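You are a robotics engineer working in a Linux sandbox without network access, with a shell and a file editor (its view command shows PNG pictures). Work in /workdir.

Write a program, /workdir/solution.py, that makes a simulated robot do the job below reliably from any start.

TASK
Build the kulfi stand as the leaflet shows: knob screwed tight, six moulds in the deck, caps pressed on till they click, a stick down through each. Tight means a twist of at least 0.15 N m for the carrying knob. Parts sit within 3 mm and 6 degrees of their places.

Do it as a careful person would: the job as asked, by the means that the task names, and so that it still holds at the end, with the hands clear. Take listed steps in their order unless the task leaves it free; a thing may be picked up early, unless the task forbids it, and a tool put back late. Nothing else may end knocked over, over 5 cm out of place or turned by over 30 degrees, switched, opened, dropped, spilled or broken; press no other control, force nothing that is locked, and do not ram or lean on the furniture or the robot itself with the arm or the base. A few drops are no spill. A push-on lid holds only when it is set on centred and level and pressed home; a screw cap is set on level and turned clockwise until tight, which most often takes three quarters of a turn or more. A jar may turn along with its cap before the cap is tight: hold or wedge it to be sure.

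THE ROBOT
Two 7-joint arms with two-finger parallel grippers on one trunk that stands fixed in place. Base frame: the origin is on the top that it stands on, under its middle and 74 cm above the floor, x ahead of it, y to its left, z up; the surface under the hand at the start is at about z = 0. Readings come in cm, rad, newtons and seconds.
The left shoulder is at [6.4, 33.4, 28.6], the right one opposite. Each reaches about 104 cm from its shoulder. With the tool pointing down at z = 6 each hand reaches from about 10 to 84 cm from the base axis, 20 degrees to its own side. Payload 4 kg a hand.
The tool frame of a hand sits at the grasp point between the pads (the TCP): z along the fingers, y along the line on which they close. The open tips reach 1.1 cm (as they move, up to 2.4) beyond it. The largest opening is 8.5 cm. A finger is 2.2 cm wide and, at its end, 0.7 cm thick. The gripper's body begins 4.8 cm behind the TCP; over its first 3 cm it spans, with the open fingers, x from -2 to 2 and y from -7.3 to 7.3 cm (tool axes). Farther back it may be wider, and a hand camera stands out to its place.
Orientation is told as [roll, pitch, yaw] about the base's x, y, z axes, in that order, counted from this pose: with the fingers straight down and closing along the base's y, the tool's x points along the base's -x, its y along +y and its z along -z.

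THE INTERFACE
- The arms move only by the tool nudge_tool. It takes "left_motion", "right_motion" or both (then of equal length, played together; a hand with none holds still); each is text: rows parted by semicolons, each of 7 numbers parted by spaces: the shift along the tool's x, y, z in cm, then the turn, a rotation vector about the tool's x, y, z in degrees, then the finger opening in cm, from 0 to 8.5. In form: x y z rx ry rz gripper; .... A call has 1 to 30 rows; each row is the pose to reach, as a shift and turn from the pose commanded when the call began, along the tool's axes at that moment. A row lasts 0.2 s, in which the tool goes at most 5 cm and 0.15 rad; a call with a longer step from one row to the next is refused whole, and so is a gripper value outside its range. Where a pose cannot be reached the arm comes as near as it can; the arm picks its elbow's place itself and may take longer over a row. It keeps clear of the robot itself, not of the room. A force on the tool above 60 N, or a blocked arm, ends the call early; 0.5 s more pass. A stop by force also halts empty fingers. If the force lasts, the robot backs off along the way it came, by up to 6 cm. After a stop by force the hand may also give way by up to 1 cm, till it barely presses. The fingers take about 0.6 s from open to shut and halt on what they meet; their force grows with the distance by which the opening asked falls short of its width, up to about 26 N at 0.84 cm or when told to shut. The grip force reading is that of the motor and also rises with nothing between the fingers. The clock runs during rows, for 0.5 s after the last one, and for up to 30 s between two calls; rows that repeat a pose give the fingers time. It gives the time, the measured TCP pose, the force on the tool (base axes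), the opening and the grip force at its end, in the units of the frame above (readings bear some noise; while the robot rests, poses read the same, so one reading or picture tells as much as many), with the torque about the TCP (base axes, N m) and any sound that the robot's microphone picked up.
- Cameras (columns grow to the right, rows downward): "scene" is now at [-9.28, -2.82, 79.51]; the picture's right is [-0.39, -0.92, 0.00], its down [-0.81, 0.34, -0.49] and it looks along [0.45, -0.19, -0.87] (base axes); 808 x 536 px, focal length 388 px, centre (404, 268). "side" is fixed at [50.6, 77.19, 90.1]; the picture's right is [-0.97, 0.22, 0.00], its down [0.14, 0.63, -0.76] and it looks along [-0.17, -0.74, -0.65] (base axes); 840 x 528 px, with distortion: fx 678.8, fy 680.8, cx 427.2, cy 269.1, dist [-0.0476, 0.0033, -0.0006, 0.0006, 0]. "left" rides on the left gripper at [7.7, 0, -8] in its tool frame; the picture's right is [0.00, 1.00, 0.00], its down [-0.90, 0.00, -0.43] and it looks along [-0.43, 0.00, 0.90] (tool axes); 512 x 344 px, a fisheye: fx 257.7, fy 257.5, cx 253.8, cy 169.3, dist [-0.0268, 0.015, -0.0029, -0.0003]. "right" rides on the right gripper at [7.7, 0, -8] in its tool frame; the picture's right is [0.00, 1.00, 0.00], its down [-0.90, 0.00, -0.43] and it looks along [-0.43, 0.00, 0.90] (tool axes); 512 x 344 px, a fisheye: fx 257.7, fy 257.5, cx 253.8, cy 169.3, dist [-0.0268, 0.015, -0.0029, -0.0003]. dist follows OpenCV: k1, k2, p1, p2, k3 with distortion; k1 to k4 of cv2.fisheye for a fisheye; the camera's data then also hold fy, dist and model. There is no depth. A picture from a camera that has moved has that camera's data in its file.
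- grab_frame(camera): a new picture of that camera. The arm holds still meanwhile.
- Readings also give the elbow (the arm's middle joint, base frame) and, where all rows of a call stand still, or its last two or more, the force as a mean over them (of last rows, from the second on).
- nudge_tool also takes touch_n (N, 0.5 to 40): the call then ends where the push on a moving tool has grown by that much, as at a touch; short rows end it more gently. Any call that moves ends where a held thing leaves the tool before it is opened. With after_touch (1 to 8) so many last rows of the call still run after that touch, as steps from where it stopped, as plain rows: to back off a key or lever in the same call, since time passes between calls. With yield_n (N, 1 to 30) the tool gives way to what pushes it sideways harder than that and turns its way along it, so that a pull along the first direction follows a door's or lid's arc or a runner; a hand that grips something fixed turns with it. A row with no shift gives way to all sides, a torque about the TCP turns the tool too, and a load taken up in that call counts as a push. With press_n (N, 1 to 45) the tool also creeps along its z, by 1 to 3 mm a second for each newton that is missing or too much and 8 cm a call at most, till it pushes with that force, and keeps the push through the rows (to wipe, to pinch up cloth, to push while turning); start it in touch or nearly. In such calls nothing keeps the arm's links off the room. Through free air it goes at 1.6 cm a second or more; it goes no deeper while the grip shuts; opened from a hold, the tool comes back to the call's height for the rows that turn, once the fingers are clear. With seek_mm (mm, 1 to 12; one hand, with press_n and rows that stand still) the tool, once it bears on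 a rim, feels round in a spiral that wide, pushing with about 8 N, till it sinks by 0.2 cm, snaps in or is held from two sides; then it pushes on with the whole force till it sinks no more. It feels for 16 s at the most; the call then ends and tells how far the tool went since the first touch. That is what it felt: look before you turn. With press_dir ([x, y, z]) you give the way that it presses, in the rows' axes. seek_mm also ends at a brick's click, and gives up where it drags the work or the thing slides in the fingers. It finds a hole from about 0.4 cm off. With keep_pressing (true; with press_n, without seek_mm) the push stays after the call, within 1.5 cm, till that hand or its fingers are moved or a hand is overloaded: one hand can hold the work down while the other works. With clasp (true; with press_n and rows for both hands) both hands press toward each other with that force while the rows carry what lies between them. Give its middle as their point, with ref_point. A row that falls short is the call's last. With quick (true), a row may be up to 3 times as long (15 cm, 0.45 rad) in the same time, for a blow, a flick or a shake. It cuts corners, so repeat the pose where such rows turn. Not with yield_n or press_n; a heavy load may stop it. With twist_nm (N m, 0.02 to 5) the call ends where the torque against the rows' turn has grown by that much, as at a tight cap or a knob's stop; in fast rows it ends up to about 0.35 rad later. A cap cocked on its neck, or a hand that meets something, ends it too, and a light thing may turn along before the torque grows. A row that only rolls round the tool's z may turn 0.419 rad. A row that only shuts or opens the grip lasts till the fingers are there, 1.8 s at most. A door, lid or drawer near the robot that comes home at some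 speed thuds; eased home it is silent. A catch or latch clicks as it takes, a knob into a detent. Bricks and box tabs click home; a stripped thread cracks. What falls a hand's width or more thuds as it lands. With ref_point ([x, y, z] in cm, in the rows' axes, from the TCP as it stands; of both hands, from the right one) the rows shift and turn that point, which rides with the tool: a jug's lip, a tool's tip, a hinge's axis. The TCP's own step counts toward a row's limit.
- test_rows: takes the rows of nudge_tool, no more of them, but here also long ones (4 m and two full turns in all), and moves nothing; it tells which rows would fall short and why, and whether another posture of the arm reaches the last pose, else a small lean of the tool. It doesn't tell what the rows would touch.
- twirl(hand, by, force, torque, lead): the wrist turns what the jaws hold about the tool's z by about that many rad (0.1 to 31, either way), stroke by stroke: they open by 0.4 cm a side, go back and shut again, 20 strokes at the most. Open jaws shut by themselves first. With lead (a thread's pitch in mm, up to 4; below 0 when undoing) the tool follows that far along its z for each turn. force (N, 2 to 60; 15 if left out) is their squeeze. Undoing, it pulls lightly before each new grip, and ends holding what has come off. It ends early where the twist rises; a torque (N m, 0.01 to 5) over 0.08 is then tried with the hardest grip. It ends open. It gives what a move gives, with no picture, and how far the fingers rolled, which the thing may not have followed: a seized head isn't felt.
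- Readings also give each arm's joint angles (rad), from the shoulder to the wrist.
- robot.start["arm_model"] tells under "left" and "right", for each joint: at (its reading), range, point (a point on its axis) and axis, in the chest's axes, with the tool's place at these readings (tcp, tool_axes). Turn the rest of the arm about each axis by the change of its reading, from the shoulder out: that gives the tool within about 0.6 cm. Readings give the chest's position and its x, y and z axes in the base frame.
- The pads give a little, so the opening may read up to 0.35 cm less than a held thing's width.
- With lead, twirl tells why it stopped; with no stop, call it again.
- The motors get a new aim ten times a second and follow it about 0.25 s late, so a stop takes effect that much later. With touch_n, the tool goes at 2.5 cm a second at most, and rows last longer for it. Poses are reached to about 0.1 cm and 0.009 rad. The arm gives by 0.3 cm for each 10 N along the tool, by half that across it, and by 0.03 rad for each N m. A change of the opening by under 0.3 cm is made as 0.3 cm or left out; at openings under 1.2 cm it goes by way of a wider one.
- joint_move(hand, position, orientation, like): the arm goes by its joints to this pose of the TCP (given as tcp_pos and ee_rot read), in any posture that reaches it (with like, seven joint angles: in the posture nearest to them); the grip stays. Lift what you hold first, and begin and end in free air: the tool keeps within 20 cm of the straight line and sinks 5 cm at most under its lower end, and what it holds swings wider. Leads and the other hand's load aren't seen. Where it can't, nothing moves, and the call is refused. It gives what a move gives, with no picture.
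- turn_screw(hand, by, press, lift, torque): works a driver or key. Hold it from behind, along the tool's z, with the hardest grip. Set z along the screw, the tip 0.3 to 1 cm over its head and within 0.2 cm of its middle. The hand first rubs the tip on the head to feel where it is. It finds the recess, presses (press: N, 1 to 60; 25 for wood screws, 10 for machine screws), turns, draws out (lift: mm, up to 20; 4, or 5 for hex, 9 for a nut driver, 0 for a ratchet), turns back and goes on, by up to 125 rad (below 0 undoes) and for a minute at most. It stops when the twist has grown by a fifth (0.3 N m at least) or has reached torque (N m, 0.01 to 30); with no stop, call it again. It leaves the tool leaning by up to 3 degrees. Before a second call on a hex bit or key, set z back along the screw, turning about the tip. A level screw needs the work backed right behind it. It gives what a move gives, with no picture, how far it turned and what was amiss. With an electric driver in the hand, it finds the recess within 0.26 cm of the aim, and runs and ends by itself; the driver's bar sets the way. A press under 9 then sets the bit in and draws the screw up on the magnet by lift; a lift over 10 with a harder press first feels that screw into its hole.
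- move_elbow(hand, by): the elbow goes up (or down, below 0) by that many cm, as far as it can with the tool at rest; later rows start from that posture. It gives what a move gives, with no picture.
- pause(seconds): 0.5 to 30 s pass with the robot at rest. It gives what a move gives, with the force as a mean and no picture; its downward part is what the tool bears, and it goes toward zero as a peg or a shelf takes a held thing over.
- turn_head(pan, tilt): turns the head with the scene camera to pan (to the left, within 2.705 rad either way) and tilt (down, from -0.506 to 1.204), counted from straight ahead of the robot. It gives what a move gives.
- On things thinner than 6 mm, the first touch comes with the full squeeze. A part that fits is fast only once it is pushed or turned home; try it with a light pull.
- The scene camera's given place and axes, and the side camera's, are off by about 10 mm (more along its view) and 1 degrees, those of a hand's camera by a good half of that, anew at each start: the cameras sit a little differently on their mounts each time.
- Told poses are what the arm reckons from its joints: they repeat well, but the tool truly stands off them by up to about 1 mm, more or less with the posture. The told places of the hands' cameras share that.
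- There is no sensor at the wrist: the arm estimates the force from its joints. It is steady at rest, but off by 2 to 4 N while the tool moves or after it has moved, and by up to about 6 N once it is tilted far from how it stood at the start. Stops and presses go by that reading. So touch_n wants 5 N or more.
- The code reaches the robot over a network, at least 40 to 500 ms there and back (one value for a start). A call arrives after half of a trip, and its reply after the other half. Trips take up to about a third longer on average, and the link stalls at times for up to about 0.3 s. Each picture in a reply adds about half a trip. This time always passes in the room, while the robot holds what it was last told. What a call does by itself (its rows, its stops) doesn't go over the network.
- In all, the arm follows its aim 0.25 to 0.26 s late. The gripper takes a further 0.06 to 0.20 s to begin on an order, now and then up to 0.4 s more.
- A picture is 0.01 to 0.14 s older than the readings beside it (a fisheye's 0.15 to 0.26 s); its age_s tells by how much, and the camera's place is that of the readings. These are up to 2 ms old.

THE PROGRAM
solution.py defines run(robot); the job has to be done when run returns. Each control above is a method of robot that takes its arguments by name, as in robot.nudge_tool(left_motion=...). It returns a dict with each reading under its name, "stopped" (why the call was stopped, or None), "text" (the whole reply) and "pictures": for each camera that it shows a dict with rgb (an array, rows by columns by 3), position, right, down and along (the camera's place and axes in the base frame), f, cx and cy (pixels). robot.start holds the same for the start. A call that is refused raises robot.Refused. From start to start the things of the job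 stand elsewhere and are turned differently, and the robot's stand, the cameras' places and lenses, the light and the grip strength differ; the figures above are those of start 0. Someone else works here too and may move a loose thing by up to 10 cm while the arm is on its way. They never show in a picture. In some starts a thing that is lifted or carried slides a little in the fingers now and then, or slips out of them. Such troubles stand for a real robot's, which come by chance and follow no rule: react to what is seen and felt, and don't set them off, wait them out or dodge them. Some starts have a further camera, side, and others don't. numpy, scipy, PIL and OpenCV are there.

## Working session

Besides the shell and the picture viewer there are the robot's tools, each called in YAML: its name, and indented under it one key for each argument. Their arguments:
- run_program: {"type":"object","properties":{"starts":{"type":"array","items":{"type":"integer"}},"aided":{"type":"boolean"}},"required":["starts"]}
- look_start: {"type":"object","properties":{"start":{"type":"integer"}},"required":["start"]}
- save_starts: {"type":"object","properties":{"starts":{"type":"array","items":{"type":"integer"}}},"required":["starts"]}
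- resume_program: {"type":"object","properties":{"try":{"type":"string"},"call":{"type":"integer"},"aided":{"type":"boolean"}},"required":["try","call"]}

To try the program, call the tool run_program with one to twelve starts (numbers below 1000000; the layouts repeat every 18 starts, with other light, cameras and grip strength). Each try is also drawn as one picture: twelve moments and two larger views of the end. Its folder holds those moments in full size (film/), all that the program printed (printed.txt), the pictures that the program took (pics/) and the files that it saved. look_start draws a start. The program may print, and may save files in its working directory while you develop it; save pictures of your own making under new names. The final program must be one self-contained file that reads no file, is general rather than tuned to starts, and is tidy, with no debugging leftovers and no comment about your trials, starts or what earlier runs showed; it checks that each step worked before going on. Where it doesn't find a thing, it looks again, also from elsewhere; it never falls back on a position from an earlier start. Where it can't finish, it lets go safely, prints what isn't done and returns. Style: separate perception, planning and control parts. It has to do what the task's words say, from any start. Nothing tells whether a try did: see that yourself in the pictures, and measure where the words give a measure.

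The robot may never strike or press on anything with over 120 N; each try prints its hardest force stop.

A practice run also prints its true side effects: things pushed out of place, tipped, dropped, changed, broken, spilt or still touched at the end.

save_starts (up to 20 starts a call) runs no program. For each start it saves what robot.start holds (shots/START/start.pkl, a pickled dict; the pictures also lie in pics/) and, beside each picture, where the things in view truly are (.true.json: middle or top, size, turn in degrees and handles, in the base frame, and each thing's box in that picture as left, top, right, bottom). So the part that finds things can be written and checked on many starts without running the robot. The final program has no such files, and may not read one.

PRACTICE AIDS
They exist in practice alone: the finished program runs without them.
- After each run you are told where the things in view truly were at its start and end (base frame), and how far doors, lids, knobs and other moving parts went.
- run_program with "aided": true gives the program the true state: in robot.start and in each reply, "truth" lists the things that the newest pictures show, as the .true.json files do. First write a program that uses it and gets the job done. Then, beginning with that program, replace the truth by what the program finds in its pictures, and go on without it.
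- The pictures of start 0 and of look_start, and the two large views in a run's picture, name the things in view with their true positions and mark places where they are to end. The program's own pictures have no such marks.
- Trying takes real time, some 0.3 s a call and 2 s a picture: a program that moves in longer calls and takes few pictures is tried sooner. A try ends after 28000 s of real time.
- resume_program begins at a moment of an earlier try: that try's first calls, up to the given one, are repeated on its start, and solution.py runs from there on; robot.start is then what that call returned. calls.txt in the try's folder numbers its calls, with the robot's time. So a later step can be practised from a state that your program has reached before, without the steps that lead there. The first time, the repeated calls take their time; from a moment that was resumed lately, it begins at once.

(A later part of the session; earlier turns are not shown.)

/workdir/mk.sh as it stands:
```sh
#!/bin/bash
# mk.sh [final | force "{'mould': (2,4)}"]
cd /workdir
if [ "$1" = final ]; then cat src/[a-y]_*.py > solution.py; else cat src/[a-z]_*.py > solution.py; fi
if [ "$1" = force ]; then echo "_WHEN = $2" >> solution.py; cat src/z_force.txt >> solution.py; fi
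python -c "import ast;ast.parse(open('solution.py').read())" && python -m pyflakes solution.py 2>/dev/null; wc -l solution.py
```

View /workdir/v/x.png

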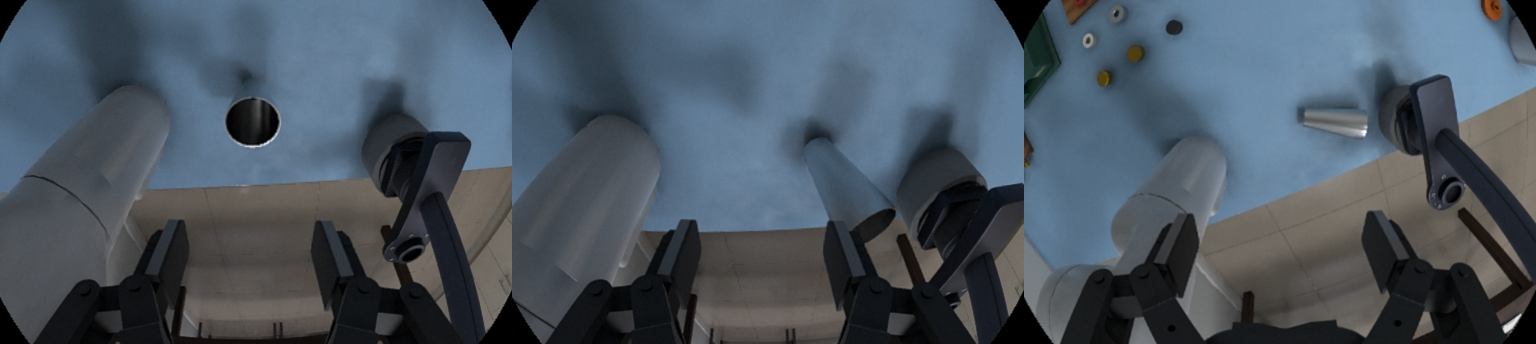

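```bash
cd /workdir; cat src/b_see.py src/c_find.py
```

```text
# ======================================================================================
# Perception
# ======================================================================================

class Eye:
    """What is learnt about one hand camera: how it sits on its mount and how it shows the table."""

    def __init__(self):
        self.mount = np.zeros(6)
        self.table_colours = []

    def table_colour(self, rgb):
        """The table is the bluest thing in view; its colour is the reference for all others."""
        pixels = cv2.blur(rgb, (5, 5))[::4, ::4].reshape(-1, 3)
        pixels = pixels[pixels.mean(axis=1) > 0.6 * np.median(pixels)]
        redness = pixels[:, 0] / (pixels[:, 2] + 1)
        if len(self.table_colours) < 9:
            self.table_colours.append(np.median(pixels[redness < np.percentile(redness, 25)], axis=0))
        return np.median(self.table_colours, axis=0)

    def calibrate(self, groups):
        """Finds the mount's error that makes the rays of each group of sightings meet."""
        groups = [g for g in groups if len(g) > 1 and any(s.lens.eye is self for s in g)]
        if not groups:
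            return
        used = [s for group in groups for s in group]
        index = np.repeat(np.arange(len(groups)), [len(group) for group in groups])
        own = np.array([s.lens.eye is self for s in used])
        origins = np.array([s.lens.told.pos for s in used])
        axes = np.array([s.lens.told.axes for s in used])
        rays = np.array([s.ray for s in used])
        heights = np.array([s.z for s in used])
        places = np.array([s.xy for s in used])
        weight = 1 / (np.array([s.error for s in used]) + np.where(own, 0.0, 0.4))

        def residuals(mount):
            origin = origins + axes @ mount[:3]
            ray = np.einsum("nij,nj->ni", axes, Rotation.from_rotvec(mount[3:]).apply(rays))
            hits = origin[:, :2] + ray[:, :2] * ((heights - origin[:, 2]) / ray[:, 2])[:, None]
            hits = np.where(own[:, None], hits, places)
            mean = np.stack([np.bincount(index, weight ** 2 * h) for h in hits.T], axis=1)
            mean /= np.bincount(index, weight ** 2)[:, None]
            misses = (hits - mean[index]) * weight[:, None]
            return np.concatenate([misses.ravel(), mount[:3] / 0.8, mount[3:] / 0.015])

        for loss, scale in (("soft_l1", 2.0), ("cauchy", 1.5)):
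            self.mount = least_squares(residuals, self.mount, loss=loss, f_scale=scale,
                                       x_scale=[1, 1, 1, 0.02, 0.02, 0.02]).x


class Lens:
    """The geometry of one fisheye picture."""

    def __init__(self, picture, eye):
        u, _, vt = np.linalg.svd(np.array([picture["right"], picture["down"], picture["along"]]).T)
        self.told = Pose(np.array(picture["position"], float), u @ vt)
        self.focal = np.array([picture["f"], picture["fy"]])
        self.centre = np.array([picture["cx"], picture["cy"]])
        self.bend = [*np.asarray(picture["dist"])[3::-1], 1.0]
        self.eye = eye

    @property
    def pose(self):
        turn = Rotation.from_rotvec(self.eye.mount[3:]).as_matrix()
        return Pose(self.told.place(self.eye.mount[:3]), self.told.axes @ turn)

    def project(self, points):
        local = self.pose.local(points)
        off_axis = np.maximum(np.hypot(local[..., 0], local[..., 1]), 1e-9)
        angle = np.minimum(np.arctan2(off_axis, local[..., 2]), 1.6)
        bent = angle * np.polyval(self.bend, angle ** 2)
        return self.centre + self.focal * local[..., :2] * (bent / off_axis)[..., None]

    def paint(self, image, points, value=0, margin=6):
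        """Sets the part of an image that a convex body covers to a value."""
        hull = cv2.convexHull(self.project(points).astype(np.int32))
        cv2.fillConvexPoly(image, hull, value)
        cv2.polylines(image, [hull], True, value, margin)


class View:
    """A hand camera's picture in colours relative to the table, without the fingers."""

    RIM = 1.07

    def __init__(self, picture, eye, tool, opening):
        self.lens = Lens(picture, eye)
        self.tool = tool
        rgb = np.asarray(picture["rgb"], np.float32)
        self.image = cv2.GaussianBlur(rgb / eye.table_colour(rgb).astype(np.float32), (0, 0), 0.8)
        rows, columns = np.indices(rgb.shape[:2])
        off_centre = np.linalg.norm((np.dstack([columns, rows]) - self.lens.centre) / self.lens.focal, axis=2)
        self.valid = (off_centre < self.RIM).astype(np.uint8)
        self.valid = cv2.erode(self.valid, np.ones((7, 7), np.uint8), borderValue=0)
        for box in finger_boxes(opening):
            self.hide(tool.place(box_points(box, 2.0)))

    def hide(self, points):
        self.lens.paint(self.valid, points)

    def covers(self, point):
        """Whether a point is in the picture and is seen steeply enough."""
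        eye = self.lens.pose.pos
        return distance(eye, point) < 1.3 * (eye[2] - point[2]) and self.sample(point[None, None])[1].item()

    @property
    def middle(self):
        """The middle of what the picture shows of the table."""
        eye = self.lens.pose.pos
        return eye[:2] - 0.3 * eye[2] * unit(self.tool.heading)

    def sample(self, points):
        """Colours at a two-dimensional array of points, and whether each is in view."""
        pixels = self.lens.project(points).astype(np.float32)
        colours = cv2.remap(self.image, pixels, None, cv2.INTER_CUBIC, borderMode=cv2.BORDER_REPLICATE)
        return np.maximum(colours, 0), cv2.remap(self.valid, pixels, None, cv2.INTER_NEAREST) > 0


def warmth(colours):
    """0 for the table, about 0.4 for grey and black, 1 for wood and 1.6 for the caps."""
    return np.log((colours[..., 0] + 0.05) / (colours[..., 2] + 0.04))


def is_table(colours):
    green = np.log((colours[..., 1] + 0.05) / (colours[..., 2] + 0.05))
    return (warmth(colours) < 0.16) & (green < 0.1) & (colours.mean(axis=-1) > 0.3)


class Plan:
    """A view redrawn from straight above, true to scale at one height."""

    def __init__(self, view, z, centre, half, coarse=False):
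        eye = view.lens.pose.pos
        drop = eye[2] - z
        self.step = 0.5 if coarse else float(np.clip(np.hypot(drop, distance(eye, centre)) / 200, 0.1, 0.22))
        self.ticks = np.arange(-half, half, self.step)
        self.xy = np.asarray(centre) + np.dstack(np.meshgrid(self.ticks, self.ticks, indexing="ij"))
        self.colours, self.valid = view.sample(at_height(self.xy, z))
        self.valid &= np.linalg.norm(self.xy - eye[:2], axis=2) < 1.35 * drop
        self.warmth = warmth(self.colours)
        self.light = self.colours.mean(axis=2)

    def kernel(self, radius):
        ticks = np.arange(-int(radius / self.step) - 1, int(radius / self.step) + 2) * self.step
        x, y = np.meshgrid(ticks, ticks, indexing="ij")
        return np.hypot(x, y), np.arctan2(y, x)

    @staticmethod
    def spread(values, kernel):
        return cv2.filter2D(values.astype(np.float32), -1, kernel.astype(np.float32),
                            borderType=cv2.BORDER_CONSTANT)

    def average(self, values, kernel):
        """The mean of what is seen under a kernel; what isn't seen counts as table."""
        return self.spread(values * self.valid, kernel / kernel.sum())

    def edge_field(self):
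        """Doubled direction of the edges, of length near 1 wherever there is an edge at all."""
        logs = cv2.GaussianBlur(np.log(self.colours + 0.1), (0, 0), 0.8)
        gx, gy = np.gradient(logs, axis=(0, 1))
        power = (gx ** 2 + gy ** 2).sum(axis=2)
        floor = 5 * np.median(power[self.valid]) if self.valid.any() else 1.0
        scale = self.valid / (power + floor + 1e-9)
        return (gx ** 2 - gy ** 2).sum(axis=2) * scale, 2 * (gx * gy).sum(axis=2) * scale

    def rings(self, radius):
        """For each cell, the share of a circle round it that runs along edges."""
        across, along = self.edge_field()
        span, angle = self.kernel(radius + 3 * self.step)
        ring = np.exp(-0.5 * ((span - radius) / (0.8 * self.step)) ** 2)
        ring /= ring.sum()
        return self.spread(across, ring * np.cos(2 * angle)) + self.spread(along, ring * np.sin(2 * angle))

    def band(self, cell, inner, outer, values):
        """The values seen between two radii round a cell."""
        reach = int(outer / self.step) + 1
        near = tuple(slice(max(c - reach, 0), c + reach + 1) for c in cell)
        span = np.linalg.norm(self.xy[near] - self.xy[cell], axis=2)
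        return values[near][self.valid[near] & (span >= inner) & (span <= outer)]

    def peaks(self, score, least, apart):
        top = maximum_filter(score, int(2 * apart / self.step) | 1)
        cells = [tuple(c) for c in np.argwhere((score == top) & (score > least))]
        return sorted(cells, key=lambda c: -score[c])


@dataclass
class Sighting:
    """One fit of a thing's outline. It is kept as a ray, so it profits from later calibration."""
    kind: Kind
    lens: Lens
    ray: np.ndarray
    z: float
    yaw: float
    growth: float
    support: float
    seen: float
    pixel: float

    @property
    def xy(self):
        pose = self.lens.pose
        way = pose.axes @ self.ray
        return (pose.pos + way * (self.z - pose.pos[2]) / way[2])[:2]

    @property
    def error(self):
        stretch = self.ray @ self.ray / (self.lens.told.pos[2] - self.z)
        return (0.03 + 0.0015 * stretch) / self.seen

    @property
    def good(self):
        """The outline has the right size, give or take the blur, and lies on edges nearly all round."""
        least = {DECK: 0.45, KNOB: 0.58, BLOCK: 0.6}.get(self.kind, 0.7)
        slack = 0.08 + 0.02 * self.kind.radius
        return self.support > least and -2.2 * self.pixel - slack < self.growth < self.pixel + slack


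def drum_outline(radius, count, centre=(0.0, 0.0), hollow=False):
    """Points, outward normals and the side on which the material lies."""
    normals = unit(np.arange(count) * 2 * np.pi / count)
    return centre + radius * normals, -normals if hollow else normals


def outline_of(kind):
    """Points of a kind's outline about its middle, and their normals away from the material."""
    if kind is BLOCK:
        points, normals = [], []
        for axis, side in product((0, 1), (-1, 1)):
            edge = np.zeros((int(5 * BLOCK_HALF[1 - axis]), 2))
            edge[:, 1 - axis] = np.linspace(-0.9, 0.9, len(edge)) * BLOCK_HALF[1 - axis]
            edge[:, axis] = side * BLOCK_HALF[axis]
            points.append(edge)
            normals.append(np.tile(side * np.eye(2)[axis], (len(edge), 1)))
        return np.vstack(points), np.vstack(normals)
    drums = [drum_outline(kind.radius, 160 if kind.radius > 5 else 72)]
    if kind is DECK:
        drums += [drum_outline(HOLE_RADIUS, 40, centre, hollow=True) for centre in hole_offsets(0.0)]
    return np.vstack([d[0] for d in drums]), np.vstack([d[1] for d in drums])


def edge_strength(kind, slope):
    """How well a change of colour, going outward, suits the outline of a kind."""
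    bluer, brighter = slope @ [-0.6, 0.0, 1.0], slope.mean(axis=-1)
    if kind in (CAP, BLOCK):
        return bluer
    if kind is MOULD:
        return brighter
    if kind is KNOB:
        return np.maximum(bluer, brighter)
    return np.linalg.norm(slope, axis=-1)


def fit_outline(view, kind, xy, foot=0.0, yaw=0.0, slack=0.5):
    """Lays the outline of a kind onto the edges near a guess. None if too little of it is in view."""
    points, normals = outline_of(kind)
    eye = view.lens.pose.pos
    middle = foot + (kind.low + kind.high) / 2
    pixel = np.linalg.norm(at_height(xy, middle) - eye) / view.lens.focal[0]
    state = np.array([*xy, yaw, 0.0])
    for reach in (max(slack, 3 * pixel), max(slack / 2, 2.5 * pixel), 2.2 * pixel, 2.2 * pixel):
        arms, outward = turned(points, state[2]), turned(normals, state[2])
        rim = state[:2] + arms + state[3] * outward
        far_side = ((rim - eye[:2]) * outward).sum(axis=1) > 0
        steps = np.linspace(-reach, reach, int(6 * reach / pixel) | 1)
        probes = at_height(rim[:, None] + steps[:, None] * outward[:, None],
                           foot + np.where(far_side, kind.high, kind.low)[:, None])
        colours, valid = view.sample(probes)
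        valid = valid.all(axis=1)
        if kind is CAP:
            valid &= warmth(colours[:, -1]) < 1.2
        if valid.mean() < 0.3:
            return None
        strength = edge_strength(kind, np.gradient(colours, steps, axis=1)) * pixel
        best = strength.argmax(axis=1)
        peak = strength.max(axis=1)
        ridge = np.maximum(strength - 0.7 * peak[:, None], 0) * (abs(steps - steps[best, None]) < 1.5 * pixel)
        shift = (ridge * steps).sum(axis=1) / (ridge.sum(axis=1) + 1e-9)
        usable = valid & (peak > 0.02) & (best > 0) & (best < len(steps) - 1)
        turning = arms[:, 0] * outward[:, 1] - arms[:, 1] * outward[:, 0]
        design = np.column_stack([outward, turning, np.ones(len(rim))])
        weight = usable.astype(float)
        for scale in np.geomspace(reach, 0.4 * pixel, 6):
            change = np.linalg.solve((design.T * weight) @ design + np.diag([0.01, 0.01, 0.01, 0.3]),
                                     (design.T * weight) @ shift)
            miss = shift - design @ change
            weight = usable / (1 + (miss / scale) ** 2)
        state += change
    support = (usable & (abs(miss) < 0.8 * pixel + 0.02)).sum() / valid.sum()
    ray = view.lens.pose.local(at_height(state[:2], middle))
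    return Sighting(kind, view.lens, ray, middle, state[2], state[3], support, valid.mean(), pixel)


def middle_of(values):
    return np.median(values) if len(values) else np.nan


def guess_caps(plan):
    for cell in plan.peaks(plan.rings(CAP.radius), 0.35, 2.0):
        if middle_of(plan.band(cell, 0.9, 2.1, plan.warmth)) > 1.15 and \
                middle_of(plan.band(cell, 2.9, 3.6, plan.warmth)) < 0.7:
            yield plan.xy[cell], 0.0


def guess_moulds(plan):
    for cell in plan.peaks(plan.rings(MOULD.radius), 0.35, 2.0):
        if middle_of(plan.band(cell, 0.0, 1.8, plan.light)) < 0.6 and \
                0.1 < middle_of(plan.band(cell, 0.0, 1.8, plan.warmth)) < 0.75:
            yield plan.xy[cell], 0.0


def guess_knobs(plan):
    span, _ = plan.kernel(3.2)
    inside, outside = span < 1.4, (span > 2.2) & (span < 3.2)
    shade = np.log(plan.light + 0.1) - 1.5 * np.clip(plan.warmth, 0, 0.35)
    score = plan.average(shade, outside) - plan.average(shade, inside)
    for cell in plan.peaks(score * plan.valid, 0.45, 2.0):
        if 0.15 < middle_of(plan.band(cell, 0.0, 1.2, plan.warmth)) < 0.6:
            yield plan.xy[cell], 0.0


def guess_discs(plan, holed):
    """The base and the deck are equally large; the deck has six holes."""
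    rim, holes = plan.rings(BASE.radius), plan.rings(HOLE_RADIUS)
    yaws = np.radians(np.arange(0, 60, 2))
    for cell in plan.peaks(rim, 0.25, 3.0)[:6]:
        cells = np.array(cell) + np.array([hole_offsets(yaw) for yaw in yaws]) / plan.step
        score = map_coordinates(holes, np.moveaxis(cells, -1, 0), order=1).mean(axis=1)
        if holed == (score.max() > 0.2) and 0.15 < middle_of(plan.band(cell, 2.0, 8.5, plan.warmth)) < 0.6:
            yield plan.xy[cell], yaws[score.argmax()] * holed


def guess_blocks(plan):
    wood = (plan.warmth > 0.7) & (plan.warmth < 1.35)
    span, angle = plan.kernel(11.0)
    yaws = np.radians(np.arange(-90, 90, 6))
    scores = []
    for yaw in yaws:
        beyond = (abs(span[..., None] * unit(angle - yaw)) - BLOCK_HALF).max(axis=2)
        scores.append(plan.average(wood, beyond < 0) - plan.average(wood, (beyond > 0.5) & (beyond < 2.5)))
    scores = np.array(scores)
    for cell in plan.peaks(scores.max(axis=0) * plan.valid, 0.5, 6.0):
        yield plan.xy[cell], yaws[scores[:, cell[0], cell[1]].argmax()]


GUESSES = {CAP: guess_caps, MOULD: guess_moulds, KNOB: guess_knobs, BLOCK: guess_blocks,
           BASE: lambda plan: guess_discs(plan, False), DECK: lambda plan: guess_discs(plan, True)}


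def find(view, kind, centre, half, foot=0.0):
    """All upright things of a kind whose middle lies within half of centre."""
    coarse = kind is BLOCK
    plan = Plan(view, foot + (kind.low + kind.high) / 2, centre, half + kind.radius + 1.5, coarse)
    found = []
    for xy, yaw in GUESSES[kind](plan):
        fit = fit_outline(view, kind, xy, foot, yaw, slack=1.2 if coarse else 0.5)
        if fit and fit.good and fit.seen > 0.5 and all(distance(fit.xy, other.xy) > 1.0 for other in found):
            found.append(fit)
    return found
```

```bash
cd /workdir; cat src/c_stray.py; ./mk.sh final; awk 'length>130' solution.py | wc -l; grep -n "print(" solution.py; grep -n -i "start [0-9]\|trial\|debug\|TODO\|open(" solution.py
```

```text
def ramp(values, low, high):
    """-1 at low and beyond, 1 at high and beyond."""
    return np.clip(2 * (values - low) / (high - low) - 1, -1, 1)


def likeness(kind, colours):
    """From -1 to 1: how well colours suit a stick, a cap, the knob or a lying mould."""
    warm, red = warmth(colours), np.log((colours[..., 0] + 0.05) / (colours[..., 1] + 0.05))
    if kind is STICK:
        return np.minimum(ramp(warm, 0.42, 0.66), ramp(maximum_filter(red, 3), 0.7, 0.55))
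    if kind is CAP:
        return np.minimum(ramp(warm, 0.7, 1.1), ramp(red, 0.45, 0.65))
    if kind is KNOB:
        shade = np.log(colours.mean(axis=-1) + 0.05) - 2.5 * np.clip(warm, 0, 0.3)
        return np.minimum(ramp(shade, -0.6, -0.95), ramp(warm, 0.7, 0.5))
    return np.minimum(ramp(warm, 0.1, 0.28), ramp(warm, 0.8, 0.6))


class Trail:
    """Where some views show the colour of a kind, leaving out what known things account for or may hide."""

    INSET = {STICK: 0.0, CAP: 0.05, KNOB: 0.05, MOULD: 0.25}   # the flanks of a mould mirror the table
    GREY = (BASE, DECK, KNOB, MOULD)
    LOOKALIKES = {STICK: (STICK, BLOCK), CAP: (CAP, BLOCK), MOULD: GREY, KNOB: GREY}

    def __init__(self, kind, views, known, ground):
        self.kind, self.lenses = kind, [view.lens for view in views]
        self.maps = []
        hulls = sorted(((thing.kind, thing.hull()) for thing in known), key=lambda pair: pair[1][:, 2].max())
        for view in views:
            seen, cover = view.valid.copy(), np.full(view.valid.shape, -np.inf, np.float32)
            for other, hull in hulls:
                view.lens.paint(cover, hull, np.percentile(hull[:, 2], 90) - 0.3, 1)
                if other in self.LOOKALIKES[kind]:
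                    view.lens.paint(seen, hull, 0, 3)
            if kind is MOULD:
                seen &= ground.bare_in(view)
            red = view.image[..., 0] + 0.02
            specks = 1 - red / cv2.morphologyEx(red, cv2.MORPH_CLOSE, np.ones((11, 11), np.uint8))
            self.maps.append(np.dstack([likeness(kind, view.image) * seen, cover, specks]))

    def read(self, k, points):
        """What view k shows at some points: the likeness, the height of a known thing, and how dark a speck."""
        columns, rows = np.moveaxis(self.lenses[k].project(points).round().astype(int), -1, 0)
        height, width, _ = self.maps[k].shape
        return np.moveaxis(self.maps[k][rows.clip(0, height - 1), columns.clip(0, width - 1)], -1, 0)

    def votes(self, k, points):
        """From -1 to 1: whether view k has the colour at some points; 0 where it can't tell."""
        like, cover, _ = self.read(k, points)
        return np.where(points[..., 2] < cover, np.maximum(like, 0), like)

    def shows(self, points):
        """For each point, whether it has the colour in most of the views that show it."""
        balance, open_points = np.zeros(len(points)), np.arange(len(points))
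        for k in range(len(self.lenses)):
            votes = self.votes(k, points[open_points])
            balance[open_points] += votes + np.minimum(votes, 0)
            open_points = open_points[balance[open_points] > -3.0]
        return balance > 1.5

    def silhouettes(self, eye, middles, axes):
        """For many poses: points of the outline seen from the eye, their normals, and the length that each stands for."""
        kind, axes = self.kind, axes[:, None]
        sight = normed(middles - eye)[:, None]
        side = normed(np.cross(axes, sight) + 1e-9)
        ahead, facing = np.cross(sight, side), (axes * sight).sum(axis=2, keepdims=True)
        bulge = np.cross(side, axes) * -np.sign(facing)
        heights = (np.arange(0.5, 1.5 * kind.length) / np.ceil(1.5 * kind.length - 0.5) * kind.length)[:, None]
        points, normals, lengths = [], [], []
        for sign, end in ((-1, 0.0), (1, kind.length)):
            points.append((heights - kind.length / 2) * axes + sign * kind.radius_at(heights) * side)
            normals.append(sign * side + 0 * heights)
            lengths.append(np.sqrt(1.0001 - facing ** 2) * kind.length / len(heights) + 0 * heights)
            count = int(4 * kind.radius_at(end))
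            across, out = unit(np.arange(0.5, count) * np.pi / count).T[..., None]
            points.append(sign * kind.length / 2 * axes + kind.radius_at(end) * (across * side + sign * out * bulge))
            tangent = across * abs(facing) * side + sign * out * ahead
            normals.append(normed(tangent))
            lengths.append(np.linalg.norm(tangent, axis=2, keepdims=True) * kind.radius_at(end) * np.pi / count)
        points, normals = middles[:, None] + np.hstack(points), np.hstack(normals)
        return points - self.INSET[kind] * normals, normals, np.hstack(lengths)[..., 0]

    def score(self, middles, axes):
        """For many poses: near 1 where the colour fills the outline and ends at it.

        A mould more likely lies than stands, and a cap more likely is level than not.
        The ends of a cap or of the knob are told apart by where the dark hole shows.
        """
        total, shown = np.zeros(len(middles)), np.zeros(len(middles))
        for k, lens in enumerate(self.lenses):
            eye = lens.pose.pos
            points, normals, lengths = self.silhouettes(eye, middles, axes)
            shares = lengths / lengths.sum(axis=1, keepdims=True) / 2
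            for reach in (0.2, 0.6):
                inside = self.votes(k, points - min(reach, self.kind.radius) * normals)
                outside = self.votes(k, points + reach * normals)
                total += (shares * (2 * inside - outside) / 3).sum(axis=1)
                shown += (shares * (inside != 0)).sum(axis=1)
            if self.kind is MOULD:
                total -= 0.2 * axes[:, 2] ** 2
            facing = (normed(eye - middles) * axes).sum(axis=1)
            if self.kind is CAP:
                total += 0.4 * self.read(k, middles + np.where(facing > 0, 1.4, 0.35)[:, None] * axes)[2]
                total -= 0.05 * np.hypot(axes[:, 0], axes[:, 1])
            if self.kind is KNOB:
                total += 0.6 * np.clip(-2 * facing, 0, 1) * (self.read(k, middles - 1.35 * axes)[2] - 0.2)
        return total / (0.7 * shown + 0.3 * len(self.lenses))

    def follow(self, cloud):
        """The pose in a cloud of points that suits the views best, as its score, middle and axis; or None."""
        kind, random = self.kind, np.random.default_rng(0)
        if len(cloud) < 8:
            return None
        pairs = cloud[random.integers(len(cloud), size=(2, 60000))]
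        spans = np.linalg.norm(pairs[0] - pairs[1], axis=1) / max(kind.length, 2 * kind.radius)
        pairs = pairs[:, np.argsort(np.maximum(abs(spans - 0.65), 0.35), kind="stable")[:1500]]
        middles, axes = pairs.mean(axis=0), normed(pairs[0] - pairs[1] + 1e-6)
        if kind in (CAP, KNOB):
            axes = normed(random.normal(size=axes.shape) * [1, 1, 6])
        for spread in np.geomspace(0.6, 0.03, 24):
            best = np.argsort(-self.score(middles, axes))[:max(int(60 * spread), 8)]
            parents = np.resize(best, 240)
            noise = spread * random.normal(size=(240, 7)) * (np.arange(240) >= len(best))[:, None]
            middles = middles[parents] + noise[:, :3] + 0.25 * kind.length * noise[:, 3:4] * axes[parents]
            axes = normed(axes[parents] + 2.5 * noise[:, 4:] / max(kind.length, 2 * kind.radius))
            axes[-16:] *= -1
        return self.best_of(middles, axes)

    def best_of(self, middles, axes):
        scores = self.score(middles, axes)
        best = scores.argmax()
        return scores[best], middles[best], axes[best]

    def settle(self, middle, on_end):
        """The best pose near a middle of a squat part that stands on either end, or else lies on its side."""
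        axes = np.array([UP, -UP]) if on_end else at_height(unit(np.arange(24) * np.pi / 12), 0.0)
        middles = at_height(middle[:2] + np.array(list(product(np.linspace(-0.5, 0.5, 11), repeat=2))), self.kind.radius)
        return self.best_of(np.repeat(middles, len(axes), axis=0), np.tile(axes, (len(middles), 1)))

    def stick_stands(self, hole):
        """Whether a stick rises from a hole, straight or a little askew."""
        slants = at_height(list(product(np.linspace(-0.06, 0.06, 5), repeat=2)), 1.0)
        points = hole + slants[:, None] * np.linspace(0.1, 0.95, 12)[:, None] * (STICK_TOP - hole[2])
        votes = np.hstack([self.read(k, points)[0] for k in range(len(self.lenses))])
        return (votes.sum(axis=1) / ((votes != 0).sum(axis=1) + 4)).max() > 0.25
2279 solution.py
3
2229:                print(f"Setback: {trouble}.")
2271:            print("The kulfi stand is built.")
2274:            print(f"Stopped: {reason}. Not fitted: {', '.join(lacking)}.")
```

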